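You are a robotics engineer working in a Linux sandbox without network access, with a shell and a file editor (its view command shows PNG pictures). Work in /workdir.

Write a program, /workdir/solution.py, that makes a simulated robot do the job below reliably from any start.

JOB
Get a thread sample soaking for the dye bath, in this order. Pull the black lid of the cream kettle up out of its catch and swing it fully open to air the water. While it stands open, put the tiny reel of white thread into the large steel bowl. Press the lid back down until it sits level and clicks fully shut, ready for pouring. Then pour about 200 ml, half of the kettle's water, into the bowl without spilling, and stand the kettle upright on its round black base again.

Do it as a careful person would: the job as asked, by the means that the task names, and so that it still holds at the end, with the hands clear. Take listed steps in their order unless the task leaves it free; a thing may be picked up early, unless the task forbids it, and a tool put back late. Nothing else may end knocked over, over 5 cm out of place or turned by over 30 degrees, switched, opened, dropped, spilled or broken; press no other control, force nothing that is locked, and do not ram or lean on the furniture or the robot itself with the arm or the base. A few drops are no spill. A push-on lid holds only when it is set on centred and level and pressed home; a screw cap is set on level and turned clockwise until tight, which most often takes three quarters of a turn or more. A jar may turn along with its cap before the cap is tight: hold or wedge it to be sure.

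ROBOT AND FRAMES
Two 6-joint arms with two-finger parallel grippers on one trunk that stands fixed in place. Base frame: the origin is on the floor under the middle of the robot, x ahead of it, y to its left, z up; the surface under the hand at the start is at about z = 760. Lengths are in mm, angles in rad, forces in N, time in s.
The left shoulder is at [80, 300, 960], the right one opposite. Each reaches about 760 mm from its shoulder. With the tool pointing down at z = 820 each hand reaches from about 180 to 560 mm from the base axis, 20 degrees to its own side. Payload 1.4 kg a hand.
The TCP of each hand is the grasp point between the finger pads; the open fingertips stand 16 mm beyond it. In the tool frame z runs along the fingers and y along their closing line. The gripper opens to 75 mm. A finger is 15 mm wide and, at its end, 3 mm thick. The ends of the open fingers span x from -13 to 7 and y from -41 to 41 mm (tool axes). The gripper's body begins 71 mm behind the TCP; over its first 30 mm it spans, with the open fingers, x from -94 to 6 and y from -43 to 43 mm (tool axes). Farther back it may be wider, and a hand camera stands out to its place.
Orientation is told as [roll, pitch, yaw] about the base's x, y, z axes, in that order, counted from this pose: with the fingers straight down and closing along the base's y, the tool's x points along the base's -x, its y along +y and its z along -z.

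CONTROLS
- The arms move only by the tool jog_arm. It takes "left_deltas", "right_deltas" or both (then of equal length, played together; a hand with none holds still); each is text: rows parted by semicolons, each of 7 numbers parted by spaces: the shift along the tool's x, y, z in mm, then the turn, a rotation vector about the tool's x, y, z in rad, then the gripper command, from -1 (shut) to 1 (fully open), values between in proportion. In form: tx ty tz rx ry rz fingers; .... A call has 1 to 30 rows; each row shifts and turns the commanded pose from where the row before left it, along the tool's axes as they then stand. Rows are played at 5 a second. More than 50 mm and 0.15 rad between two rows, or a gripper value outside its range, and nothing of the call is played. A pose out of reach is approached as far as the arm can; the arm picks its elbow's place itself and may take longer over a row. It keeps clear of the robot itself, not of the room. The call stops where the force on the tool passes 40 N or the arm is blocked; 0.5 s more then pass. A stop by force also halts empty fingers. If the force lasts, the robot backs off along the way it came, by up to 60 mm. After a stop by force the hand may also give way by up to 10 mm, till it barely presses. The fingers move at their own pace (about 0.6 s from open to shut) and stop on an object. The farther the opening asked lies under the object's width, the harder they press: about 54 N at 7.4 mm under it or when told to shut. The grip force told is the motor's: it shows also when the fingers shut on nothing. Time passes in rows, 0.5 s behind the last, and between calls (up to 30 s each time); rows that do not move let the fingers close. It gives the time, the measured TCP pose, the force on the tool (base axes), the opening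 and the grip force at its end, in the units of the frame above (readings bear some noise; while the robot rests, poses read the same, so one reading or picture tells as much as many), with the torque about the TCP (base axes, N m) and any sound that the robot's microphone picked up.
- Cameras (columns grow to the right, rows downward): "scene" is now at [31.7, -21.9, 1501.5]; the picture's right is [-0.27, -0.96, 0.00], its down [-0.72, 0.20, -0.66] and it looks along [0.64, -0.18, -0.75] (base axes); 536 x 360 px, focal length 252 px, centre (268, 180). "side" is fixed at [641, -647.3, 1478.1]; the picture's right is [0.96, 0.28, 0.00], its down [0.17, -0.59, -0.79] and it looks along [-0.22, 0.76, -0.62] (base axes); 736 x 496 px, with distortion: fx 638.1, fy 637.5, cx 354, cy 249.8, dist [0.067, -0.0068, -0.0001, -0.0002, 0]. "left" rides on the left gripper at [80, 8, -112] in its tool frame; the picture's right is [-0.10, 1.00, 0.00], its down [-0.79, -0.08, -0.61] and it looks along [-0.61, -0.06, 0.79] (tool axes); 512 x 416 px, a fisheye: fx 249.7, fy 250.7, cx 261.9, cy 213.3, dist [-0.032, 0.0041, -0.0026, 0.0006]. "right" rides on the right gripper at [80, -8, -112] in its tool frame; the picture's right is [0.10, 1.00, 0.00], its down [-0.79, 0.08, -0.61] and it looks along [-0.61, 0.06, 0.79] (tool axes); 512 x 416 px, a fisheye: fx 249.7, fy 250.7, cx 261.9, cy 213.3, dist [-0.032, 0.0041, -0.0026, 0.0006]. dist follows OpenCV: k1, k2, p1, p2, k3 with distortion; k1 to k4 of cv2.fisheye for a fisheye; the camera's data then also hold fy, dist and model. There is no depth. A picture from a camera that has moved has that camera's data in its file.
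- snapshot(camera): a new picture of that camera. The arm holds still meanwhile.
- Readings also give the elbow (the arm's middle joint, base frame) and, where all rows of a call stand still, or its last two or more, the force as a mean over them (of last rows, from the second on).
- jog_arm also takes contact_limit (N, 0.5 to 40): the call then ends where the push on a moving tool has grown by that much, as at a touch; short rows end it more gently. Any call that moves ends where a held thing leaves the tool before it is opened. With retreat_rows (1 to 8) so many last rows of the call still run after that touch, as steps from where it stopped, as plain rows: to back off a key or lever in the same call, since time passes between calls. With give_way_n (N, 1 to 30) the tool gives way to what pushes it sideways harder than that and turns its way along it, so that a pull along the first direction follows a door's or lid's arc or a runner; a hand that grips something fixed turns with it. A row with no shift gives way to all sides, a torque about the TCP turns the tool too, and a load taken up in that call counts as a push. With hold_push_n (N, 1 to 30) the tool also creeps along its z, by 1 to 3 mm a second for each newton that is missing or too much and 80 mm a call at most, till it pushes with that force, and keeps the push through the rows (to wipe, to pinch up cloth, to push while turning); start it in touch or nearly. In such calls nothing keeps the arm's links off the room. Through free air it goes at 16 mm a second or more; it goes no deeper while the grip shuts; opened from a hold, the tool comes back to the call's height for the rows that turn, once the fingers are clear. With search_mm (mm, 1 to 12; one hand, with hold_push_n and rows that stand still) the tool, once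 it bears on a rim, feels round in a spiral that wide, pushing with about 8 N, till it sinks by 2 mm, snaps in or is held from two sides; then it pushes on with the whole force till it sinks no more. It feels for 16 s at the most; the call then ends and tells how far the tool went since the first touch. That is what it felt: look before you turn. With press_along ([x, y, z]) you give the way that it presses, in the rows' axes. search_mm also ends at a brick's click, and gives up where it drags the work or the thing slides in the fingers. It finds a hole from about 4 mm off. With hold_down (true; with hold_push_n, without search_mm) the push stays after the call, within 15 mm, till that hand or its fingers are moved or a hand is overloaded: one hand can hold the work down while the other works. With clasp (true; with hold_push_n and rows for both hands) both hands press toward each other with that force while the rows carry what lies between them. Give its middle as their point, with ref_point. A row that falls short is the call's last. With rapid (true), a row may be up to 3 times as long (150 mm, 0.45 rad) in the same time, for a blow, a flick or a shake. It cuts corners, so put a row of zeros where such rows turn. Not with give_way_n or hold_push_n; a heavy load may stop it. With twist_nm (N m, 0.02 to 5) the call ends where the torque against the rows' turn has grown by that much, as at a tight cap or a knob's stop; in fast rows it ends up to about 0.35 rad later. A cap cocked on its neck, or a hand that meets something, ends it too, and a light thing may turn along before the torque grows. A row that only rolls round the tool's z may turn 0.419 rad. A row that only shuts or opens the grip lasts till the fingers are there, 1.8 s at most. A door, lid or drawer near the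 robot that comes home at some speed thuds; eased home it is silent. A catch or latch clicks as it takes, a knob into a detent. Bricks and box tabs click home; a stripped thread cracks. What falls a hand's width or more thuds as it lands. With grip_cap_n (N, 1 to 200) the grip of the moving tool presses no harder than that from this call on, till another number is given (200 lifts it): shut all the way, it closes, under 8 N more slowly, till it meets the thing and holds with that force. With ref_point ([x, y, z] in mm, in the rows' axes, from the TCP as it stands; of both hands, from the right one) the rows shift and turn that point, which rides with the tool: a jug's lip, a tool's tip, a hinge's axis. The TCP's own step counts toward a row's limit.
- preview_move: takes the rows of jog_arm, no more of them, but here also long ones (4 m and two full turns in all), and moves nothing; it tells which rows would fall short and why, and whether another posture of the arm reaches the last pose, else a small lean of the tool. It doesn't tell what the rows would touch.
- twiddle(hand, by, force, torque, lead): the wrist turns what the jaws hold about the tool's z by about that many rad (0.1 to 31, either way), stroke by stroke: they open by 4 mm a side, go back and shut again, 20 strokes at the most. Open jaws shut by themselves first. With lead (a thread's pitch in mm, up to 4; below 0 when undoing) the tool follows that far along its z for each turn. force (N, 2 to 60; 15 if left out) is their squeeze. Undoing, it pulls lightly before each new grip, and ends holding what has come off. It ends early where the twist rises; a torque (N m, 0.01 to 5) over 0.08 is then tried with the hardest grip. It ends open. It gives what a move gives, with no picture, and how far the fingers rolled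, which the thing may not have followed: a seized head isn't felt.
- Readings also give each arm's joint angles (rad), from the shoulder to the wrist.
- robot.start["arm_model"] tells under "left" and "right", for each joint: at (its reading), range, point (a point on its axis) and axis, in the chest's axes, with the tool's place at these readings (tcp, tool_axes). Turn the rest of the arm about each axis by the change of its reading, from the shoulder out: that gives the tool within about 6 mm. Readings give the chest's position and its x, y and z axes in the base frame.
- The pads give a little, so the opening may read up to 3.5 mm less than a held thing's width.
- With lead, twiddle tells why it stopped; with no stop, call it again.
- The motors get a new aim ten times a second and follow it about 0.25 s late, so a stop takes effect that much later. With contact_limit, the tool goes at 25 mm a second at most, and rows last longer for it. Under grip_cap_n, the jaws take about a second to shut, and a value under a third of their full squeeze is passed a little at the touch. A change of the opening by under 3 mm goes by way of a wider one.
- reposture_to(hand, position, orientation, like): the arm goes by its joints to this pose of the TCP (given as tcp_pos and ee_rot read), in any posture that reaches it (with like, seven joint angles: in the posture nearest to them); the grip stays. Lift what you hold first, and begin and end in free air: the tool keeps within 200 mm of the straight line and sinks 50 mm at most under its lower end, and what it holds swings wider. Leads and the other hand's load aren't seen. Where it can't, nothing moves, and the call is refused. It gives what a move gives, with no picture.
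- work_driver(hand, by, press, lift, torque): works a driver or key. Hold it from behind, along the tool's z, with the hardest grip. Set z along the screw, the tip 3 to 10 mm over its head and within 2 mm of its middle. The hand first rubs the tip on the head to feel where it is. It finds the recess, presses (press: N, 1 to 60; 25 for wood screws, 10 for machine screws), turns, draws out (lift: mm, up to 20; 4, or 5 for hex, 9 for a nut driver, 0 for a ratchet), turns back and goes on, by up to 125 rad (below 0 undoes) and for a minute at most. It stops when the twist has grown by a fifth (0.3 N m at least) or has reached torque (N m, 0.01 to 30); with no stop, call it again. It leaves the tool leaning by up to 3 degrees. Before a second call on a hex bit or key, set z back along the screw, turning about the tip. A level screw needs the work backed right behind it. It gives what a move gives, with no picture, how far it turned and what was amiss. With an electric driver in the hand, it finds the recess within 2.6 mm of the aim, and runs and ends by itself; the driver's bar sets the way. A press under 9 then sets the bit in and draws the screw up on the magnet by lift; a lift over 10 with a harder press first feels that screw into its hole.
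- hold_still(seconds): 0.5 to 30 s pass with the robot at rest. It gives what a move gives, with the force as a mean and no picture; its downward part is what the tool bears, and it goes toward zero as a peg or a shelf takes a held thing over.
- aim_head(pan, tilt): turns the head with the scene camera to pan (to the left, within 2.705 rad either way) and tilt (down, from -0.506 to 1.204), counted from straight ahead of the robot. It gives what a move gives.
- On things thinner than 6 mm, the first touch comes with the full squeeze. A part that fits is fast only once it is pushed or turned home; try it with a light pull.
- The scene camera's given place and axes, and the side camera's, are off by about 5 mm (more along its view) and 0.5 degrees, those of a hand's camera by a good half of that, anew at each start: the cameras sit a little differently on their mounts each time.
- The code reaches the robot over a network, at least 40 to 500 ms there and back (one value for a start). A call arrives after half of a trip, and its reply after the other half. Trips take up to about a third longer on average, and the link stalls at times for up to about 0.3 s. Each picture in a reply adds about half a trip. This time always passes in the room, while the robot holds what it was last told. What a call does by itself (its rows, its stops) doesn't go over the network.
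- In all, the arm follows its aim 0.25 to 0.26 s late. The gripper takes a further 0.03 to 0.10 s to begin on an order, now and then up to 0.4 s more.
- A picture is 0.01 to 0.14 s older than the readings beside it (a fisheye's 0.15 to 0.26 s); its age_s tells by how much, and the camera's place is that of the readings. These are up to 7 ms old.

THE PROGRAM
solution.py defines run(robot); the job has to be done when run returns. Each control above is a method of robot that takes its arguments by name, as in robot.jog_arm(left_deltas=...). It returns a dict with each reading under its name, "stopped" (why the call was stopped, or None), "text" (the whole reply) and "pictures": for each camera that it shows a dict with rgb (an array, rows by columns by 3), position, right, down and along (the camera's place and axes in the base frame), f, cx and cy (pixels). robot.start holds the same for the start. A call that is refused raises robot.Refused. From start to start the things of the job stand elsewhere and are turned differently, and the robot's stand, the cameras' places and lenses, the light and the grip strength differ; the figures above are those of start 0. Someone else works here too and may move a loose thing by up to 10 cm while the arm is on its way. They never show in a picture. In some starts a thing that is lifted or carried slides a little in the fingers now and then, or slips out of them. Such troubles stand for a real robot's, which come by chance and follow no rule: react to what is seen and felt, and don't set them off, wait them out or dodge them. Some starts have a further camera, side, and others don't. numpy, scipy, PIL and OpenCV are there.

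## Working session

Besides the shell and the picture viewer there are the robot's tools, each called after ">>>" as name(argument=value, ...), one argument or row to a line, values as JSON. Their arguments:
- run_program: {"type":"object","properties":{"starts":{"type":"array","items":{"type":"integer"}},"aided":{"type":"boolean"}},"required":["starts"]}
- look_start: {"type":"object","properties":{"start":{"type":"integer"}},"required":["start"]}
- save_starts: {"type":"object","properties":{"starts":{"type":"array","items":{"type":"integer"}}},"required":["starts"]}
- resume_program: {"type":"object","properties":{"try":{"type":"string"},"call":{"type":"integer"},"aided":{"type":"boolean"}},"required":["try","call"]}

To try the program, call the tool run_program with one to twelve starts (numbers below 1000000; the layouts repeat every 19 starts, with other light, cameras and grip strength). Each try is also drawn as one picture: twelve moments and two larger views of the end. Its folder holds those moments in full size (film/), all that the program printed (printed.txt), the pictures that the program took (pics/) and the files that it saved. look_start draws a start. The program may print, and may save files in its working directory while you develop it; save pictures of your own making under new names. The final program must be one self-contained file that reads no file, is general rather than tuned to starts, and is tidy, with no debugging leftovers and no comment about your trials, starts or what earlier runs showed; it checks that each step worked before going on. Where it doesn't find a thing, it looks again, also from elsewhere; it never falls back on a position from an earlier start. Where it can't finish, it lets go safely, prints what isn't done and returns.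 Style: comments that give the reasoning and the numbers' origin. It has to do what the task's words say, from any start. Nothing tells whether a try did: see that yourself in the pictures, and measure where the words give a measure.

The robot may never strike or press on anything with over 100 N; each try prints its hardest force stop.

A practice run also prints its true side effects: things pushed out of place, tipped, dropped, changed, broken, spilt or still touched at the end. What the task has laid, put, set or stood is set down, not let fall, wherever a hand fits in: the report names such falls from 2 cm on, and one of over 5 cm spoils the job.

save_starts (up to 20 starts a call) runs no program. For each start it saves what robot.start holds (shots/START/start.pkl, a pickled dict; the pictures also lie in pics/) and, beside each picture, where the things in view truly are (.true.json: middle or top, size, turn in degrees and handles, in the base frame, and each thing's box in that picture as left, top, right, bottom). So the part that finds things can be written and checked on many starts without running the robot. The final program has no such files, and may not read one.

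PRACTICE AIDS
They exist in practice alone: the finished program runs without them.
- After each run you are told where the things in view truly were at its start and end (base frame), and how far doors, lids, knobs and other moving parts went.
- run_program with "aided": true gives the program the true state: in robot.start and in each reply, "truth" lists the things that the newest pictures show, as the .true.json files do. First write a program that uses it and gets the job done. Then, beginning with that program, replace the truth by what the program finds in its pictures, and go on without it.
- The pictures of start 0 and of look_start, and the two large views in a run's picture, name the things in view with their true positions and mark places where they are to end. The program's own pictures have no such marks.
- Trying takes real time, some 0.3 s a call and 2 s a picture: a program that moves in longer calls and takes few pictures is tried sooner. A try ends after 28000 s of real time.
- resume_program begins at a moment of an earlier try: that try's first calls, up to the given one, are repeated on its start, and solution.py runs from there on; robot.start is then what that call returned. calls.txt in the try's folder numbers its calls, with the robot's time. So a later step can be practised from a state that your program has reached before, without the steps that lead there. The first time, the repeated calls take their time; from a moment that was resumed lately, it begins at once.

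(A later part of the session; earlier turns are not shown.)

View /tmp/a.png

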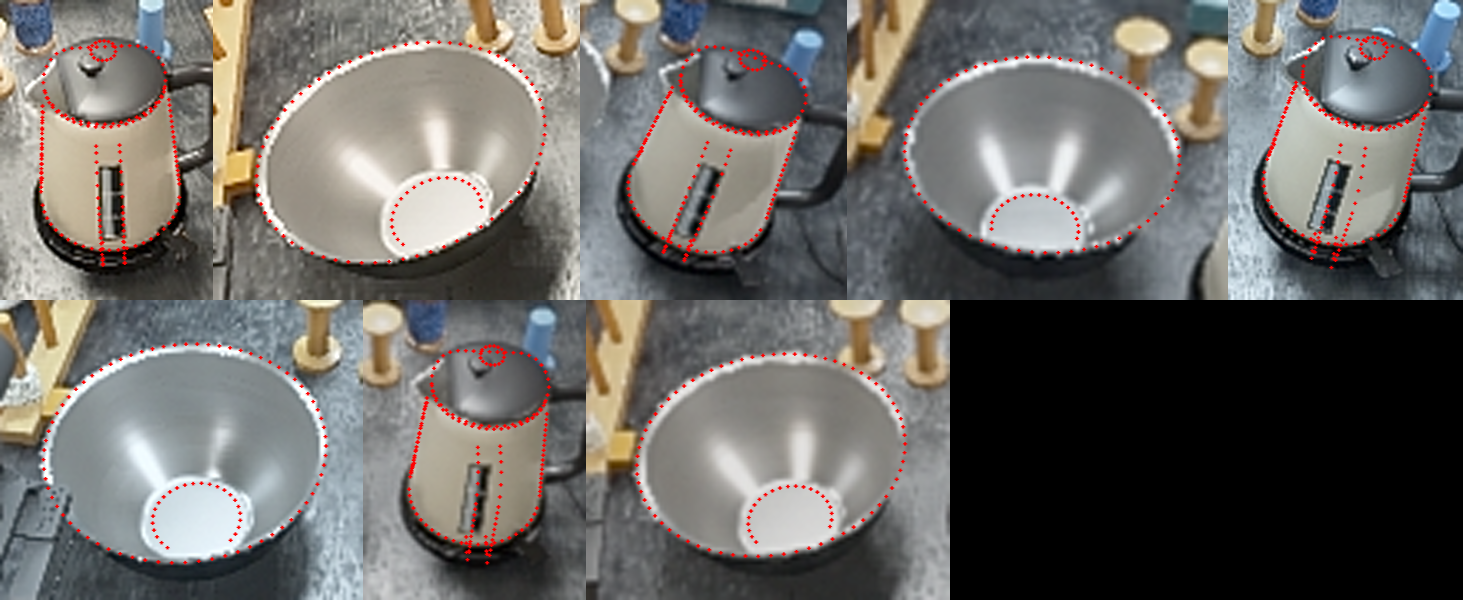

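```bash
cd /workdir; ls; ls dev runs; cat dev/p1.py
```

```text
dev
pics
runs
shots
solution.py
start0
dev:
K.pkl
bundle.py
dbg.py
dbg2.py
e1.py
e2.py
e3.py
e4.py
exlib.py
fits.pkl
geo.py
kshape.py
mk.sh
mont.py
p1.py
p2.py
reach.py
shape.py
t1.py
t2.py
t3.py
t4.py
vis.py

runs:
002_start6
003_start10
003_start5
003_start6
004_start6
005_start0
005_start1
005_start17
005_start3
005_start5
005_start6
import cv2
import numpy as np
from scipy.spatial.transform import Rotation

deg = np.radians
UP = np.array([0.0, 0.0, 1.0])
TABLE = 760.0                       # the work surface, from the task sheet


class Failed(Exception):
    """A step cannot be finished; the text says why."""


# ------------------------------------------------------------------ geometry

def unit(v):
    v = np.asarray(v, float)
    return v / (np.linalg.norm(v, axis=-1, keepdims=True) + 1e-12)


def turn(vector):
    return Rotation.from_rotvec(np.asarray(vector, float)).as_matrix()


class Pose:
    """A place and an orientation. A change of pose is six numbers: shift and turn, in base axes."""

    def __init__(self, p=(0, 0, 0), R=np.eye(3)):
        self.p, self.R = np.array(p, float), np.array(R, float)

    def __matmul__(self, other):
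        return Pose(self.p + self.R @ other.p, self.R @ other.R)

    def __call__(self, points):
        return np.asarray(points, float) @ self.R.T + self.p

    def inv(self):
        return Pose(-self.R.T @ self.p, self.R.T)

    def moved(self, change):
        return Pose(self.p + change[:3], turn(change[3:]) @ self.R)

    def minus(self, other):
        return np.r_[self.p - other.p, Rotation.from_matrix(self.R @ other.R.T).as_rotvec()]

    def shifted(self, shift):
        return Pose(self.p + shift, self.R)

    def back(self, mm):
        """A tool pose drawn back along its fingers."""
        return self.shifted(-mm * self.R[:, 2])

    def yaw(self):
        return np.arctan2(self.R[1, 0] - self.R[0, 1], self.R[0, 0] + self.R[1, 1])

    def lean(self):
        return np.arccos(np.clip(self.R[2, 2], -1, 1))


def standing(x, y, z, yaw=0.0):
    return Pose((x, y, z), turn(UP * yaw))


def pointing(pitch, yaw):
    """Tool axes: fingers `pitch` below level towards `yaw`, closing level, camera underneath."""
    return turn(UP * yaw) @ turn((0, pitch - np.pi / 2, 0)) @ np.diag([-1.0, 1.0, -1.0])


def hand_solids(opening):
    """The gripper as convex pieces in the tool frame, from the task sheet and its own camera."""
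    solids = [[(x, y, z) for x in (-96, 10) for y in (-50, 50) for z in (-72, -90)],      # rails
              [(x, y, z) for x in (-96, -45) for y in (-50, 50) for z in (-52, -72)],     # slides
              [(x, y, z) for x in (-75, -10) for y in (-33, 33) for z in (-90, -190)]]    # motors
    wedge = ((-13, 0, 16), (7, 0, 16), (-13, 3, 16), (7, 3, 16), (-62, 0, -42), (-62, 20, -55),
             (12, 0, -66), (12, 25, -58), (12, 25, -70), (-62, 0, -70), (-62, 25, -70))
    solids += [[(x, s * (opening / 2 + y), z) for x, y, z in wedge] for s in (-1, 1)]
    return [np.array(s, float) for s in solids]


def fill(solid):
    """Points all over a convex piece: along the lines between any two of its corners."""
    t = np.linspace(0, 1, 5)[:, None, None, None]
    return np.unique((solid[None, :, None] * t + solid[None, None] * (1 - t)).reshape(-1, 3), axis=0)


# ------------------------------------------------------------------ pictures

class View:
    """A picture with its camera. For a hand's camera `hand` is the tool pose that goes with it."""

    def __init__(self, picture, hand=None, opening=75.0):
        self.rgb = np.ascontiguousarray(picture['rgb'][:, :, :3]).astype(np.float32)
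        self.log = np.log(self.rgb + 20)        # ratios of brightness do not depend on exposure
        self.pose = Pose(picture['position'], np.array([picture[k] for k in ('right', 'down', 'along')]).T)
        self.focal = np.array([picture['f'], picture.get('fy', picture['f'])])
        self.centre = np.array([picture['cx'], picture['cy']]) - 0.5
        self.fisheye = picture.get('model') == 'fisheye'
        self.dist = np.array(picture['dist'] if self.fisheye else np.zeros(4), float)
        self.hand = hand
        free = np.zeros(self.rgb.shape[:2], np.uint8)
        free[2:-2, 2:-2] = 1
        if hand is not None:                    # the fisheye's dark corners and the gripper hide things
            v, u = np.indices(free.shape)
            free[np.hypot(u - self.centre[0], v - self.centre[1]) > 252] = 0
            for solid in hand_solids(opening):
                cv2.fillConvexPoly(free, cv2.convexHull(self.project(hand(fill(solid))).astype(np.int32)), 0)
            free = cv2.erode(free, np.ones((5, 5), np.uint8))
        self.free = free.astype(np.float32)

    def project(self, points):
        c = (np.asarray(points, float) - self.pose.p) @ self.pose.R
        r = np.hypot(c[..., 0], c[..., 1]) + 1e-9
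        if self.fisheye:
            a, k = np.arctan2(r, c[..., 2]), self.dist
            a2 = a * a
            a = a * (1 + a2 * (k[0] + a2 * (k[1] + a2 * (k[2] + a2 * k[3]))))
        else:
            a = r / np.maximum(c[..., 2], 1.0)
        return c[..., :2] * (a / r)[..., None] * self.focal + self.centre


def sample(image, uv):
    """Bilinear values at any array of pixel places, zero outside (cv2.remap wants a 2-D map)."""
    flat = np.asarray(uv, np.float32).reshape(-1, 2)
    grid = np.r_[flat, np.zeros((-len(flat) % 1024, 2), np.float32)].reshape(-1, 1024, 2)
    values = cv2.remap(image, grid, None, cv2.INTER_LINEAR).reshape((-1,) + image.shape[2:])
    return values[:len(flat)].reshape(uv.shape[:-1] + image.shape[2:])


# A thing is known by its shape: a function that gives, for an eye in the thing's own frame, the
# edges that this eye sees. Each row holds a point, the edge's direction, the way out of the thing,
# a sign (1: brighter inside, -1: darker inside, 0: either) and a weight.

def curve(points, out, sign, weight=1.0):
    n = len(points)
    return np.c_[points, unit(np.gradient(points, axis=0)), np.broadcast_to(out, (n, 3)),
                 np.full(n, sign), np.full(n, weight)]


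def arc(r, z, start=0.0, end=2 * np.pi, n=32):
    a = start + (end - start) * (np.arange(n) + 0.5) / n
    return np.c_[r * np.cos(a), r * np.sin(a), np.full(n, float(z))]


def circle(r, z, sign, weight=1.0, start=0.0, end=2 * np.pi, n=32):
    points = arc(r, z, start, end, n)
    return curve(points, points * (1, 1, 0), sign, weight)


def flanks(eye, low, high, n, sign, weight=1.0):
    """The two edges of a cone between the (radius, height) pairs, and the angles where they lie."""
    r_eye = low[0] + (high[0] - low[0]) * (eye[2] - low[1]) / (high[1] - low[1])
    half = np.arccos(np.clip(r_eye / (np.hypot(eye[0], eye[1]) + 1e-9), -1, 1))
    angles = np.arctan2(eye[1], eye[0]) + np.array([-half, half])
    r, z = np.linspace(low, high, n).T
    return [curve(np.c_[r * np.cos(a), r * np.sin(a), z], (np.cos(a), np.sin(a), 0), sign, weight)
            for a in angles], angles


def silhouette(eye, solid, n, sign, weight=1.0):
    """The outline of a convex solid that is given by points on it."""
    middle = solid.mean(0)
    axes = np.linalg.svd((middle - eye)[None])[2]
    seen = (solid - eye) @ axes.T
    flat = seen[:, 1:] / seen[:, :1]
    loop = cv2.convexHull(flat.astype(np.float32), returnPoints=False)[:, 0]
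    loop = np.r_[loop, loop[0]]
    way = np.r_[0, np.cumsum(np.linalg.norm(np.diff(flat[loop], axis=0), axis=1))]
    at = way[-1] * (np.arange(n) + 0.5) / n
    points = np.stack([np.interp(at, way, solid[loop, i]) for i in range(3)], 1)
    return curve(points, points - middle, sign, weight)


def placed(edges, pose):
    return np.c_[pose(edges[:, :3]), edges[:, 3:6] @ pose.R.T, edges[:, 6:9] @ pose.R.T, edges[:, 9:]]


def in_picture(view, edges):
    """Pixel places of edges given in the base frame, and their outward normals in the picture."""
    uv = view.project(edges[:, :3])
    along = unit(view.project(edges[:, :3] + 0.1 * edges[:, 3:6]) - uv)
    normal = np.c_[-along[:, 1], along[:, 0]]
    out = view.project(edges[:, :3] + 0.1 * unit(edges[:, 6:9])) - uv
    return uv, normal * np.where((out * normal).sum(1) < 0, -1, 1)[:, None]


def contrast(inner, outer, sign):
    """How well two colours fit an edge of this sign; a change of hue counts for unsigned ones."""
    d = inner - outer
    bright = (d[..., 0] + d[..., 1] + d[..., 2]) / 3
    return np.where(sign == 0, np.abs(bright) + np.abs(d[..., 0] - d[..., 2]), sign * bright)


def doubt(pose, pivot, shift, swing, slide=0.0, spin=0.0):
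    """Columns of likely pose changes: the camera's own shift and its swing about `pivot`, and the
    thing's slide over the table and spin about its axis."""
    columns = [np.r_[e * np.hypot(shift, slide * (1 - e[2])), 0, 0, 0] for e in np.eye(3)]
    columns += [np.r_[np.cross(e, pose.p - pivot), e] * swing for e in np.eye(3)]
    return np.array(columns + [np.r_[0, 0, 0, pose.R[:, 2] * spin]]).T


def edge_score(view, image, points, edges, normal, gap):
    """Mean contrast across the edges, for many placings (first axis of `points`) at once."""
    uv = view.project(points)
    inner, outer = uv - gap * normal, uv + gap * normal
    seen = sample(view.free, inner) * sample(view.free, outer)
    # Capping keeps one strong edge from outvoting the shape; hidden points get a small flat vote.
    votes = np.clip(contrast(sample(image, inner), sample(image, outer), edges[:, 9]), -0.5, 0.5)
    return (votes * seen + 0.15 * (1 - seen)) @ edges[:, 10] / edges[:, 10].sum()


def search(view, shape, guess, spread, width, n=1200):
    """Coarse fit: draw poses from `spread`, keep the best and narrow down, from blurred to sharp.
    Contrast is taken no farther from an edge than `width`, half the thing's thinnest main part."""
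    rng = np.random.default_rng(0)
    k = spread.shape[1]
    draws, best = rng.normal(size=(3 * n, k)), guess
    draws[0] = 0
    for gap in (14, 9, 6, 4, 2.5):
        edges = shape(best.inv()(view.pose.p))
        now = placed(edges, best)
        gaps = np.clip(width * view.focal[0] / np.linalg.norm(now[:, :3] - view.pose.p, axis=1), 1.5, gap)
        image = cv2.GaussianBlur(view.log, (0, 0), np.median(gaps) / 2)
        changes = draws @ spread.T
        points = edges[:, :3] @ (turn(changes[:, 3:]) @ guess.R).transpose(0, 2, 1)
        points += (guess.p + changes[:, :3])[:, None]
        score = edge_score(view, image, points, edges, in_picture(view, now)[1], gaps[:, None])
        top = draws[np.argsort(0.0015 * (draws ** 2).sum(1) - score)[:40]]
        best = guess.moved(spread @ top[0])
        scatter = rng.multivariate_normal(np.zeros(k), 0.25 * np.cov(top.T) + 0.002 * np.eye(k), n)
        draws = top[(40 * rng.random(n) ** 2).astype(int)] + scatter
        draws[:5] = top[:5]
    return best


def find_edges(view, edges, reach):
    """For each edge point the offset (pixels, outward) to the best true edge within `reach`."""
    uv, normal = in_picture(view, edges)
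    steps = np.arange(-reach - 1.5, reach + 1.6, 0.5)
    line = uv[:, None] + steps[:, None] * normal[:, None]
    aside = np.c_[normal[:, 1], -normal[:, 0]][:, None]
    profile = np.sqrt(sum(sample(view.rgb, line + k * aside) for k in (-1, 0, 1)) / 3 + 20) / 5
    steps = steps[2:-2]
    c = contrast(profile[:, :-4], profile[:, 4:], edges[:, 9:10]) * (sample(view.free, line[:, 2:-2]) > 0.99)
    peak = (c[:, 1:-1] >= c[:, :-2]) & (c[:, 1:-1] > c[:, 2:])
    merit = np.minimum(c[:, 1:-1], 0.35) * peak * np.exp(-0.8 * (steps[1:-1] / reach) ** 2)
    i, j = np.arange(len(edges)), merit.argmax(1) + 1
    before, at, after = c[i, j - 1], c[i, j], c[i, j + 1]
    offset = steps[j] + 0.25 * np.clip((before - after) / np.minimum(before - 2 * at + after, -1e-6), -1, 1)
    seen = sample(view.free, uv) > 0.99
    strength = np.clip((at - 0.04) / 0.15, 0, 1) * (merit[i, j - 1] > 0) * seen
    return uv, normal, offset, strength, seen


def agreement(view, shape, pose):
    """The share of the shape's edges that the picture shows within about a pixel. A shape that is
    mostly out of sight cannot score."""
    edges = placed(shape(pose.inv()(view.pose.p)), pose)
    _, _, offset, strength, seen = find_edges(view, edges, 2)
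    hits = np.minimum(2 * strength, 1) * np.exp(-0.4 * offset ** 2)
    return hits @ edges[:, 10] / max(seen @ edges[:, 10], 0.5 * edges[:, 10].sum())


def refine(view, shape, pose, guess, spread, reaches=(5, 4, 3, 3, 2, 2, 2)):
    """Fine fit: robust least squares of the shape onto the nearest edges, held by the guess."""
    hold = np.linalg.inv(spread @ spread.T + np.diag([1e-4] * 3 + [1e-8] * 3))
    for reach in reaches:
        edges = placed(shape(pose.inv()(view.pose.p)), pose)
        uv, normal, offset, strength, _ = find_edges(view, edges, reach)
        slope = np.stack([((view.project(edges[:, :3] + 0.1 * e) - uv) * normal).sum(1) * 10 for e in np.eye(3)], 1)
        J = np.c_[slope, np.cross(edges[:, :3] - pose.p, slope)]
        change = np.zeros(6)
        for _ in range(4):
            w = strength * edges[:, 10] / (1 + ((offset - J @ change) / (0.4 * reach)) ** 2) ** 2
            change = np.linalg.solve((J.T * w) @ J + hold, (J.T * w) @ offset - hold @ pose.minus(guess))
        pose = pose.moved(change)
    return pose


def fit(view, shape, guess, spread, width):
    """The pose of a thing near `guess` and how well it agrees with the picture."""
    poses = [refine(view, shape, start, guess, spread) for start in (search(view, shape, guess, spread, width), guess)]
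    return max(((pose, agreement(view, shape, pose)) for pose in poses), key=lambda found: found[1])


def sweep(view, shape, pose, step, gap, count):
    """Slide a shape, posed as given, all over the table; the best places, best first."""
    image = cv2.GaussianBlur(view.log, (0, 0), gap / 2)
    tile = np.arange(-50 + step / 2, 50, step)
    shifts = np.stack(np.meshgrid(tile, tile, [0.0]), -1).reshape(-1, 3)
    places, scores = [], []
    for x in np.arange(250, 851, 100):          # all that the arms can reach, and a margin
        for y in np.arange(-550, 551, 100):     # edges look much the same within one tile
            middle = Pose((x, y, pose.p[2]), pose.R)
            edges = placed(shape(middle.inv()(view.pose.p)), middle)
            normal = in_picture(view, edges)[1]
            scores.append(edge_score(view, image, edges[:, :3] + shifts[:, None], edges, normal, gap))
            places.append(middle.p + shifts)
    places, scores = np.vstack(places), np.concatenate(scores)
    found = []
    for _ in range(count):
        found.append(Pose(places[scores.argmax()], pose.R))
        scores[np.linalg.norm(places - found[-1].p, axis=1) < 4 * step] = -1
    return found
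```

```bash
cd /workdir; cat dev/p2.py; cat dev/geo.py; cat dev/exlib.py; cat dev/dbg2.py; cat dev/t4.py; cat dev/mk.sh; cat dev/mont.py
```

```text
# ------------------------------------------------------------------ the things
# Their sizes were measured in pictures. The kettle's frame lies in the middle of its underside,
# with x towards the spout; the bowl's under its middle; the reel's in its middle, z along its hole.

SEAT = TABLE + 16                   # the kettle's underside when it stands on its base
HINGE = np.array([-62.0, 0.0, 198.0])
KNOB = np.array([13.0, 0.0, 222.5])
LID_OPEN = deg(82)                  # the hinge's stop
LIP = np.array([80.0, 0.0, 195.0])
RIM, RIM_Z, FLOOR, FLOOR_Z = 128.0, 124.0, 45.0, 4.0        # the bowl
REEL_R, REEL_HALF = 14.0, 21.5

LID_SOLID = np.vstack([arc(r, z, n=48) for r, z in ((58.5, 197), (58.5, 201), (50, 205), (30, 209), (5, 210.5))])
LID_SOLID[:, 0] = np.minimum(LID_SOLID[:, 0], 38)           # it is cut off short of the spout
KNOB_SOLID = np.vstack([arc(r, z) for r, z in ((8.5, -4.5), (11.6, -2), (11.6, 2), (9.5, 4))]) + KNOB


def kettle_radius(z):
    return 78.7 - 0.11 * (z - 19.4)


def bowl_radius(z):
    return FLOOR + (RIM - 6 - FLOOR) * np.clip(z / RIM_Z, 0, 1) ** 0.7


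def handle_line():
    """The handle's middle line: out from the top, down at a slant, and back in."""
    a = np.linspace(0, np.pi / 2, 5)
    x = np.r_[-68, -77, -89 - 29.8 * np.sin(a), np.full(8, -118.8), -89 - 29.8 * np.cos(a), -82]
    z = np.r_[183.3, 183.3, 153.5 + 29.8 * np.cos(a), np.linspace(153.5, 75, 10)[1:-1], 75 - 29.8 * np.sin(a), 45.2]
    x = x - 8.4 * (183.3 - z) / 138 * np.clip((-x - 79) / 40, 0, 1)
    return np.c_[x, 0 * x, z - np.where(z > 120, 6.0, 5.0) * (x + 118.8) / 60]


def lid_pose(angle):
    """Where the lid stands in the kettle's frame when it is opened by `angle`."""
    return Pose(HINGE, turn((0, -angle, 0))) @ Pose(-HINGE)


def unhidden(edges, eye):
    """Without the edges that the kettle's own body hides."""
    way = edges[:, None, :3] + unit(eye - edges[:, :3])[:, None] * np.array([[4], [10], [20], [35], [55], [80], [110]])
    inside = np.hypot(way[..., 0], way[..., 1]) < kettle_radius(way[..., 2]) - 1.5
    return edges[~(inside & (way[..., 2] > 0) & (way[..., 2] < 196)).any(1)]


def kettle_round(eye):
    """What looks the same however the kettle is turned: the cream cone between its black ends."""
    parts, (a0, a1) = flanks(eye, (kettle_radius(28), 28), (kettle_radius(165), 165), 18, 0)
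    foot, top = arc(77.8, 19.4, a0 + 0.1, a1 - 0.1, 24), arc(58.0, 192.7, a0 + 0.1, a1 - 0.1, 24)
    return np.vstack(parts + [curve(foot, -UP, 1), curve(top, UP, 1)])


def kettle_body(eye):
    """The kettle without its lid: cone, black handle and the black frame of the gauge."""
    cone = kettle_round(eye)
    parts = [cone[(cone[:, 2] < 190) | (cone[:, 0] < 36)]]          # the spout bulges out of the rim
    line = handle_line()
    aside = unit(np.cross(np.gradient(line, axis=0), line - eye))
    parts += [curve(line + s * 10.8 * aside, s * aside, -1) for s in (-1, 1)]
    z = np.linspace(43, 140, 8)
    for s, end in ((-1, 37.6), (1, 145.6)):
        a = 1.35 + s * 0.17 * (kettle_radius(z) / 69) ** 0.19
        parts.append(curve(np.c_[kettle_radius(z) * np.cos(a), kettle_radius(z) * np.sin(a), z], (-s, 0, 0), -1))
        parts.append(curve(arc(kettle_radius(end), end, 1.23, 1.47, 3), s * UP, -1))
    return unhidden(np.vstack(parts), eye)


def lid_shape(angle):
    def shape(eye):
        lid = lid_pose(angle)
        near = lid.inv()(eye)
        plate, knob = silhouette(near, LID_SOLID, 40, 0, 0.5), silhouette(near, KNOB_SOLID, 16, -1)
        return unhidden(placed(np.vstack([plate, knob]), lid), eye)
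    return shape


def kettle_shape(angle):
    return lambda eye: np.vstack([kettle_body(eye), lid_shape(angle)(eye)])


def bowl_shape(eye):
    """The bright rim, and the edge of the flat floor as far as it shows over the rim."""
    floor = circle(FLOOR, FLOOR_Z, 1, 0.7, n=32)
    way = floor[:, :3] + (eye - floor[:, :3]) * (RIM_Z - FLOOR_Z) / (eye[2] - FLOOR_Z)
    return np.vstack([circle(RIM, RIM_Z, 1, n=72), floor[np.hypot(way[:, 0], way[:, 1]) < RIM - 12]])


def reel_shape(eye):
    """The white flange that faces the eye with its hole, the far flange, and the greyer thread."""
    end = REEL_HALF if eye[2] > 0 else -REEL_HALF
    parts, (a0, a1) = flanks(eye, (12.5, -15), (12.5, 15), 5, 0, 0.5)
    near = np.vstack([arc(REEL_R, end), arc(REEL_R, end * 0.88)])
    parts += [silhouette(eye, near, 24, 1), curve(arc(REEL_R, -end, a0, a1, 10), -end * UP, 1)]
    return np.vstack(parts)

import numpy as np, cv2
from scipy.spatial.transform import Rotation as Rot
DOWN=np.diag([-1.,1.,-1.])
def rv(v): return Rot.from_rotvec(np.asarray(v,float)).as_matrix()
def vr(R): return Rot.from_matrix(R).as_rotvec()
def rpy2R(r): return Rot.from_euler('xyz',r).as_matrix()@DOWN
def R2rpy(R): return Rot.from_matrix(R@DOWN).as_euler('xyz')
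class Kin:
    def __init__(s,m,chest=(0,0,960)):
        idx=[0,1,3,4,5,6]
        s.at=np.array(m['at'])[idx]; s.rng=np.array(m['range'])[idx]
        s.pt=np.array(m['point'])[idx]+chest; s.ax=np.array(m['axis'])[idx]
        s.ax/=np.linalg.norm(s.ax,axis=1)[:,None]
        s.tcp=np.array(m['tcp'])+chest; s.R=np.array(m['tool_axes']).T
        u,_,vt=np.linalg.svd(s.R); s.R=u@vt
    def fk(s,q,full=False):
        R=np.eye(3); t=np.zeros(3); P=[];A=[]
        for i in range(6):
            P.append(R@s.pt[i]+t); A.append(R@s.ax[i])
            Ri=rv(s.ax[i]*(q[i]-s.at[i])); ti=s.pt[i]-Ri@s.pt[i]
            t=R@ti+t; R=R@Ri
        p=R@s.tcp+t; Rt=R@s.R
        return (p,Rt,np.array(P),np.array(A)) if full else (p,Rt)
    def jac(s,q):
        p,R,P,A=s.fk(q,True)
        return p,R,np.vstack([np.cross(A,p-P).T,A.T])
    def ik(s,p,R,q0=None,it=100):
        q=s.at.copy() if q0 is None else np.array(q0,float)
        for _ in range(it):
            pc,Rc,J=s.jac(q)
            e=np.r_[p-pc,200*vr(R@Rc.T)]; J[3:]*=200
            if np.linalg.norm(e)<0.05: break
            dq=np.linalg.solve(J.T@J+25*np.eye(6),J.T@e)
            dq*=min(1,0.3/np.abs(dq).max())
            q=np.clip(q+dq,s.rng[:,0],s.rng[:,1])
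        return q,np.linalg.norm(e)
def toolR(z,y):
    z=np.array(z,float); z/=np.linalg.norm(z); y=np.array(y,float); y-=z*(y@z); y/=np.linalg.norm(y)
    return np.c_[np.cross(y,z),y,z]
def project(c,P):
    P=np.atleast_2d(np.asarray(P,float))-np.array(c['position'])
    X=P@np.array(c['right']);Y=P@np.array(c['down']);Z=P@np.array(c['along'])
    f=c['f'];fy=c.get('fy',f);m=c.get('model')
    if m=='fisheye':
        r=np.hypot(X,Y)+1e-9;th=np.arctan2(r,Z);k=c['dist']
        td=th*(1+k[0]*th**2+k[1]*th**4+k[2]*th**6+k[3]*th**8)
        return np.c_[c['cx']+f*td*X/r,c['cy']+fy*td*Y/r]
    x=X/Z;y=Y/Z
    if m=='radial':
        k=c['dist'];r2=x*x+y*y;d=1+k[0]*r2+k[1]*r2**2+k[4]*r2**3
        x,y=x*d+2*k[2]*x*y+k[3]*(r2+2*x*x),y*d+k[2]*(r2+2*y*y)+2*k[3]*x*y
    return np.c_[c['cx']+f*x,c['cy']+fy*y]
def rays(c,uv):
    uv=np.atleast_2d(np.asarray(uv,float)); x=(uv[:,0]-c['cx'])/c['f']; y=(uv[:,1]-c['cy'])/c.get('fy',c['f']); m=c.get('model')
    if m=='fisheye':
        k=c['dist']; td=np.hypot(x,y)+1e-9; th=td.copy()
        for _ in range(8): th=td/(1+k[0]*th**2+k[1]*th**4+k[2]*th**6+k[3]*th**8)
        d=np.c_[np.sin(th)*x/td,np.sin(th)*y/td,np.cos(th)]
    else:
        if m=='radial':
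            k=c['dist']; x0,y0=x,y
            for _ in range(8):
                r2=x*x+y*y; dd=1+k[0]*r2+k[1]*r2**2; x,y=x0/dd,y0/dd
        d=np.c_[x,y,np.ones_like(x)]; d/=np.linalg.norm(d,axis=1)[:,None]
    return d@np.array([c['right'],c['down'],c['along']])
np.set_printoptions(precision=2,suppress=True,linewidth=170)
def pose(r,h): return np.array(r[h+'_tcp_pos'],float),rpy2R(r[h+'_ee_rot'])
def rows_for(p0,R0,way,step=25,ang=0.1):
    out=[]
    for p1,R1,g in way:
        w=vr(R0.T@R1); n=int(max(1,np.ceil(np.linalg.norm(p1-p0)/step),np.ceil(np.linalg.norm(w)/ang)))
        R=R0
        for i in range(n):
            out.append(list(R.T@(p1-p0)/n)+list(w/n)+[g]); R=R@rv(w/n)
        p0,R0=p1,R1
    return out
def txt(rows): return '; '.join(' '.join(f'{v:.4f}' for v in r) for r in rows)
def show(tag,r,h):
    print(tag,'t',r['time_s'],r[h+'_tcp_pos'],r[h+'_ee_rot'],'F',r[h+'_wrist_force'],'T',r[h+'_wrist_torque'],'open',r[h+'_opening'],r[h+'_grasp_force'],'stop',r['stopped'],list(r.get('pictures',{})))
def truth(r,*names):
    for t in r.get('truth',[]):
        if t['name'] in names: print('    ',{k:v for k,v in t.items() if k in('name','centre','yaw','tilt','now','handles','foot_top_z','pivot','axis') or k not in ('box','size','moves','shut_open')})
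def T(r,name):
    return [t for t in r['truth'] if t['name']==name][0]
class A:
    def __init__(s,robot,h):
        s.r=robot; s.h=h; s.p,s.R=pose(robot.start,h); s.g=1; s.last=robot.start
    def go(s,way,step=25,ang=0.1,tag='',**kw):
        rows=rows_for(s.p,s.R,way,step,ang)
        for i in range(0,len(rows),30):
            r=s.r.jog_arm(**{s.h+'_deltas':txt(rows[i:i+30])},**kw)
            if r['stopped']: break
        s.p,s.R,s.g=way[-1]; s.last=r
        if r['stopped']: s.p,s.R=pose(r,s.h)
        show(tag,r,s.h)
        if tag or r['stopped']: print('      cmd',s.p,R2rpy(s.R), [l for l in r['text'].split('\n') if not l.startswith(('left_','right_','chest','head','time','right joints','left joints'))])
        return r
    def to(s,p=None,R=None,g=None,**kw):
        return s.go([(s.p if p is None else np.array(p,float),s.R if R is None else R,s.g if g is None else g)],**kw)
def G(w): return w/37.5-1
import __main__ as M, numpy as np, cv2
from scipy.spatial.transform import Rotation
View,Pose,turn=M.View,M.Pose,M.turn
def hand_pose(r,side): return Pose(r[side+'_tcp_pos'],Rotation.from_euler('xyz',r[side+'_ee_rot']).as_matrix()@np.diag([-1.,1,-1]))
import pickle,glob,json
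np.set_printoptions(precision=1,suppress=True,linewidth=170)
def overlay(v,pose,shape,H=400,pad=12,gamma=0.75):
    o=shape(pose.inv()(v.pose.p)); o=o[o[:,10]>0]; uv=v.project(pose(o[:,:3])); h,w=v.rgb.shape[:2]
    x0,y0=np.clip(uv.min(0)-pad,0,[w-20,h-20]).astype(int); x1,y1=np.clip(uv.max(0)+pad,[x0+20,y0+20],[w,h]).astype(int)
    sc=min(H/(y1-y0),1.6*H/(x1-x0)); im=(255*(v.rgb/255.)**gamma).astype(np.uint8); im[v.free==0,2]=np.minimum(im[v.free==0,2].astype(int)+70,255)
    im=cv2.resize(im[y0:y1,x0:x1],None,fx=sc,fy=sc,interpolation=cv2.INTER_CUBIC)
    for p in uv: cv2.circle(im,tuple((((p-[x0,y0]+.5)*sc-.5)*16).astype(int).tolist()),20,(255,0,0),-1,cv2.LINE_AA,4)
    return im
def sheet(ims,f='/tmp/a.png',W=1700):
    rows=[[]]
    for i in ims:
        if sum(j.shape[1] for j in rows[-1])+i.shape[1]>W and rows[-1]: rows.append([])
        rows[-1].append(i)
    out=np.zeros((sum(max(i.shape[0] for i in r) for r in rows),max(sum(i.shape[1] for i in r) for r in rows),3),np.uint8); y=0
    for r in rows:
        x=0
        for i in r: out[y:y+i.shape[0],x:x+i.shape[1]]=i; x+=i.shape[1]
        y+=max(i.shape[0] for i in r)
    cv2.imwrite(f,out[:,:,::-1])
def dataset(pat='/workdir/runs/005_start*/data.pkl'):
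    for f in sorted(glob.glob(pat)):
        D=pickle.load(open(f,'rb')); T={t['name']:t for t in D['truth']}
        for e in D['log']:
            hand=None if e['tag']=='scene' else hand_pose(e['read'],e['h'])
            yield f.split('/')[-2],e['tag'],View(e['cam'],hand,e['read'][e['h']+'_opening']),T,e
def ktrue(T): return Pose(np.r_[T['kettle base']['centre'][:2],776.],turn([0,0,np.pi/2]))
def shot(s,cam):
    d=pickle.load(open(f'/workdir/shots/{s}/start.pkl','rb')); T={}
    for f in glob.glob(f'/workdir/shots/{s}/pics/*.true.json'):
        for t in json.load(open(f))['things']: T[t['name']]=t
    hand=hand_pose(d,cam) if cam in('left','right') else None
    return View(d['pictures'][cam],hand),T
exec(open('p1.py').read()+open('p2.py').read())
from dbg2 import *
import time
ims=[]
for s in range(19):
    v,T=shot(s,'scene'); t=time.time(); out=[]
    c=sweep(v,kettle_round,standing(0,0,SEAT),10,3,4)
    res=[]
    for p in c:
        g=standing(*p.p); B=doubt(g,v.pose.p,4,.006,10,2.0); res.append(fit(v,kettle_shape(0),g,B,9))
    res.sort(key=lambda r:-r[1]); k=res[0][0]
    out+=[k.p-ktrue(T).p,round(np.degrees(k.yaw()),1),np.array([r[1] for r in res])*10]
    c=sweep(v,bowl_shape,standing(0,0,TABLE),10,3,3)
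    res=sorted([fit(v,bowl_shape,g,doubt(g,v.pose.p,4,.006,10),9) for g in c],key=lambda r:-r[1]); b=res[0][0]
    out+=['|',b.p-np.r_[T['dye bowl']['centre'][:2],760],np.array([r[1] for r in res])*10]
    c=sweep(v,reel_shape,standing(0,0,TABLE+REEL_HALF),4,1.5,6)
    out+=['|',[int(np.linalg.norm(g.p-T['thread spool']['centre'])) for g in c]]
    print(s,*out,round(time.time()-t,1),flush=True)
    if s in(0,3,5,11): ims+=[overlay(v,k,kettle_shape(0),300),overlay(v,b,bowl_shape,300)]
sheet(ims)
#!/bin/bash
cd /workdir/dev; cat geo.py exlib.py "$@" > ../solution.py
#!/usr/bin/env python3
# mont.py out cols scale file[:x0,y0,x1,y1[:scale]] ...
import sys
from PIL import Image, ImageDraw
import os
if os.path.exists(sys.argv[1]): os.remove(sys.argv[1])
out,cols,sc=sys.argv[1],int(sys.argv[2]),float(sys.argv[3]); ims=[]
for a in sys.argv[4:]:
    p=a.split(':'); im=Image.open(p[0]).convert('RGB'); s=sc
    if len(p)>1 and p[1]: im=im.crop(tuple(map(int,p[1].split(','))))
    if len(p)>2: s=float(p[2])
    im=im.resize((int(im.width*s),int(im.height*s)),Image.LANCZOS)
    ImageDraw.Draw(im).text((3,3),'/'.join(p[0].split('/')[-3:]),fill=(255,255,0)); ims.append(im)
rows=[ims[i:i+cols] for i in range(0,len(ims),cols)]
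W=Image.new('RGB',(max(sum(i.width for i in r) for r in rows),sum(max(i.height for i in r) for r in rows)))
y=0
for r in rows:
    x=0
    for i in r: W.paste(i,(x,y)); x+=i.width
    y+=max(i.height for i in r)
W.save(out)
```

View /workdir/start0/pics/000_side.png

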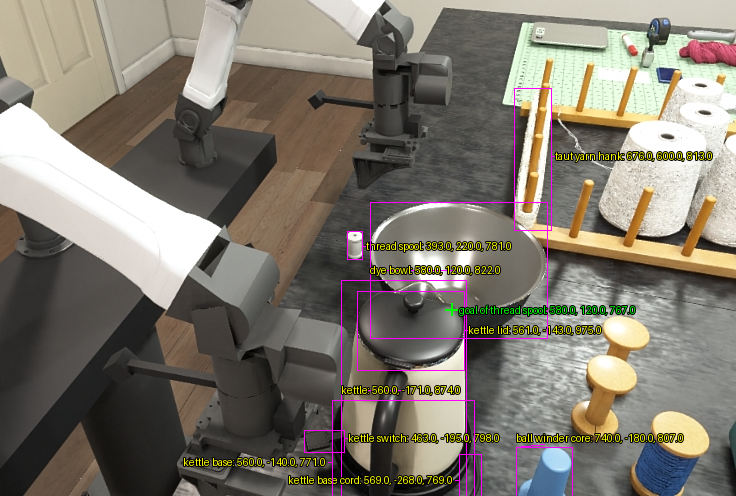

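```bash
cd /workdir; cat dev/e4.py; echo ------; cat dev/e3.py; echo -----; cat shots/0/pics/000_scene.true.json | head -c 3000; ls runs/*/ | head -80
```

```text
import pickle,json
def aim(pitch,yaw=0):
    a=np.radians(pitch); b=np.radians(yaw)
    return toolR([np.cos(a)*np.cos(b),np.cos(a)*np.sin(b),-np.sin(a)],[-np.sin(b),np.cos(b),0])
def run(robot):
    import builtins
    a=A(robot,'right'); b=A(robot,'left'); log=[]
    K=T(robot.start,'kettle'); H=np.array(K['handles'][0]); B=np.array(T(robot.start,'kettle base')['centre']); bowl=np.array(T(robot.start,'dye bowl')['centre'])
    N=np.array(T(robot.start,'kettle lid')['handles'][0]); S=np.array(T(robot.start,'thread spool')['centre'])
    global show
    show=lambda *x:None
    def snap(tag,arm,cam=None):
        r=robot.snapshot(camera=cam or arm.h); c=r['pictures'][cam or arm.h]
        log.append(dict(tag=tag,cam=c,read={k:v for k,v in arm.last.items() if k not in('pictures','truth')},cmd=(arm.p,arm.R),truth=r['truth'],h=arm.h))
    a.to(a.p+[-40,0,120]); b.to(b.p+[-40,0,120])
    robot.aim_head(pan=0.05,tilt=0.9); snap('scene',a,'scene')
    R=aim(40,15); a.to(N-130*R[:,2],R); snap('knobfar',a)
    R=aim(30,15); a.to(N-55*R[:,2],R); snap('knobnear',a)
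    a.to(N-130*R[:,2]); R=aim(10); a.to(H+[0,-4,-10]-120*R[:,2],R,G(55)); snap('hfar',a)
    a.to(H+[0,-4,-10]-45*R[:,2]); snap('hnear',a)
    R=aim(25,-35); b.to([bowl[0]-230,bowl[1]+10,1020],R); snap('obs',b)
    R=aim(60,-15); b.to(S-160*R[:,2],R); snap('sfar',b)
    b.to(S-80*R[:,2]); snap('snear',b)
    b.to(S-200*R[:,2]); R=aim(60,-15); b.to(bowl+[-40,10,130],R); snap('bowl',b)
    pickle.dump(dict(log=log,truth=robot.start['truth'],model=robot.start['arm_model']),open('data.pkl','wb'))
------
KP=np.array([80,80,80,10,10,10.])
def comp(k,p,R,com,W,q0):
    q,e=k.ik(p,R,q0); _,_,J=k.jac(q); F=np.array([0,0,-W])
    tau=J.T@np.r_[F/1000,np.cross(R@com,F)/1000]
    return k.fk(q-tau/KP)+(q,e)
def run(robot):
    a=A(robot,'right'); k=Kin(robot.start['arm_model']['right'])
    K=T(robot.start,'kettle'); H=np.array(K['handles'][0]); B=np.array(T(robot.start,'kettle base')['centre']); bowl=np.array(T(robot.start,'dye bowl')['centre'])
    an=np.radians(10); z=np.array([np.cos(an),0,-np.sin(an)]); R1=toolR(z,[0,1,0])
    H=H+[0,-4,-12]
    a.to(a.p+[0,0,40])
    a.to(H-70*z,R1,G(55),tag='pre')
    a.to(H+5*z,tag='in',step=12)
    r=a.to(g=-1,tag='shut')
    robot.snapshot(camera='right')
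    p0,R0=pose(r,'right'); q=np.array(r['right_joint angles'])[[0,1,3,4,5,6]]
    com=R0.T@(np.r_[B[:2]-[0,8],850]-p0); W=10.5
    way=[comp(k,p0,R0,com,W*f,q)[:2]+(-1,) for f in (0.3,0.6,1)]
    r=a.go(way,step=8,ang=0.04,tag='load'); print(r['right_joint angles'],q)
    r=robot.snapshot(camera='scene'); truth(r,'kettle')
    way=[comp(k,p0+[0,0,h],R0,com,W,q)[:2]+(-1,) for h in (20,40,70,100)]
    r=a.go(way,step=10,tag='lift'); print(r['right_joint angles'],comp(k,p0+[0,0,100],R0,com,W,q)[2], p0+[0,0,100],R2rpy(R0))
    r=robot.snapshot(camera='right'); r=robot.snapshot(camera='scene'); truth(r,'kettle')
    lip=R0.T@(np.r_[B[:2]+[0,78],970]-p0)
    L0=p0+[0,0,100]+R0@lip
    last=0
    for ang,L in [(30,[bowl[0],bowl[1]-110,1080]),(50,[bowl[0],bowl[1]-80,1010]),(62,[bowl[0],bowl[1]-60,965]),(68,[bowl[0],bowl[1]-60,945]),(72,[bowl[0],bowl[1]-60,935]),(75,[bowl[0],bowl[1]-60,930]),(78,[bowl[0],bowl[1]-60,930]),(81,[bowl[0],bowl[1]-60,930])]:
        way=[];L=np.array(L,float)
        n=max(2,int((ang-last)/3))
        for f in np.linspace(0,1,n+1)[1:]:
            R=rv([-np.radians(last+(ang-last)*f),0,0])@R0; p=L0+(L-L0)*f-R@lip
            pc,Rc,q,e=comp(k,p,R,com,W,q); way.append((pc,Rc,-1))
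        L0=L;last=ang
        r=a.go(way,step=15,ang=0.04,tag=f'tilt{ang}'); print(np.array(r['right_joint angles'])[[0,1,3,4,5,6]]-q,e,p)
        r=robot.hold_still(seconds=2); print([l for l in r['text'].split('\n') if 'sound' in l or 'hear' in l])
        r=robot.snapshot(camera='side'); r=robot.snapshot(camera='scene'); truth(r,'kettle','dye bowl')
    r=robot.snapshot(camera='right')
-----
{"time_s": 0.0, "things": [{"name": "kettle lid", "centre": [561.0, -143.0, 975.0], "handles": [[560.0, -127.0, 998.0]], "moves": "turns", "axis": [1.0, 0.0, 0.0], "pivot": [560.0, -202.0, 975.0], "now": -0.0, "shut_open": [0.0, 82.0], "box": [238, 147, 277, 175]}, {"name": "thread spool", "centre": [393.0, 220.0, 781.0], "size": [28.0, 28.0, 43.0], "yaw": -48.0, "tilt": 0, "foot_top_z": [760.0, 803.0], "box": [143, 263, 158, 278]}, {"name": "dye bowl", "centre": [580.0, 120.0, 822.0], "size": [260.0, 256.0, 125.0], "yaw": -90.0, "tilt": 0, "foot_top_z": [760.0, 885.0], "box": [130, 163, 216, 234]}, {"name": "kettle", "centre": [560.0, -171.0, 874.0], "size": [219.0, 156.0, 196.0], "yaw": -90.0, "tilt": 0, "foot_top_z": [776.0, 972.0], "handles": [[560.0, -265.0, 889.0]], "box": [228, 155, 296, 218]}, {"name": "kettle switch", "centre": [463.0, -195.0, 798.0], "handles": [[459.0, -198.0, 802.0]], "moves": "turns", "axis": [0.5, -0.87, 0.0], "pivot": [497.0, -176.0, 798.0], "now": 0.0, "shut_open": [0.0, 14.0], "box": [272, 208, 286, 220]}, {"name": "kettle plug", "centre": [540.0, -380.0, 781.0], "size": [36.0, 40.0, 43.0], "yaw": -90.0, "tilt": 0, "foot_top_z": [760.0, 803.0]}, {"name": "kettle base cord", "centre": [569.0, -268.0, 769.0], "corners": [[664.0, -174.0, 763.0], [655.0, -140.0, 768.0], [478.0, -349.0, 782.0], [510.0, -380.0, 793.0]], "top_z": 793.0, "box": [277, 182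, 326, 206]}, {"name": "kettle base", "centre": [560.0, -140.0, 771.0], "size": [179.0, 179.0, 23.0], "yaw": -90.0, "tilt": 0, "foot_top_z": [760.0, 783.0], "box": [231, 192, 282, 224]}, {"name": "ball winder core", "centre": [740.0, -180.0, 807.0], "size": [58.0, 58.0, 95.0], "yaw": -90.0, "tilt": 0, "foot_top_z": [760.0, 855.0]}, {"name": "ball winder core", "centre": [800.0, -260.0, 807.0], "size": [58.0, 58.0, 95.0], "yaw": -90.0, "tilt": 0, "foot_top_z": [760.0, 855.0], "box": [265, 134, 277, 156]}, {"name": "ball winder crank", "centre": [660.0, -620.0, 823.0], "handles": [[645.0, -620.0, 838.0]], "moves": "turns", "axis": [0.0, 0.0, -1.0], "pivot": [695.0, -620.0, 802.0], "now": 0.0, "shut_open": [0.0, 360.0]}, {"name": "taut yarn hank", "centre": [676.0, 600.0, 813.0], "size": [550.0, 46.0, 46.0], "yaw": -90.0, "tilt": 0, "foot_top_z": [790.0, 836.0], "box": [34, 192, 119, 224]}]}runs/002_start6/:
calls.txt
film
film.png
pics
printed.txt
solution.py

runs/003_start10/:
calls.txt
film
film.png
pics
printed.txt
solution.py

runs/003_start5/:
calls.txt
film
film.png
pics
printed.txt
solution.py

runs/003_start6/:
calls.txt
film
film.png
pics
printed.txt
solution.py

runs/004_start6/:
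calls.txt
film
film.png
pics
printed.txt
solution.py

runs/005_start0/:
calls.txt
data.pkl
film
film.png
pics
printed.txt
solution.py

runs/005_start1/:
calls.txt
data.pkl
film
film.png
pics
printed.txt
solution.py

runs/005_start17/:
calls.txt
data.pkl
film
film.png
pics
printed.txt
solution.py

runs/005_start3/:
calls.txt
data.pkl
film
film.png
pics
printed.txt
solution.py

runs/005_start5/:
calls.txt
data.pkl
film
```

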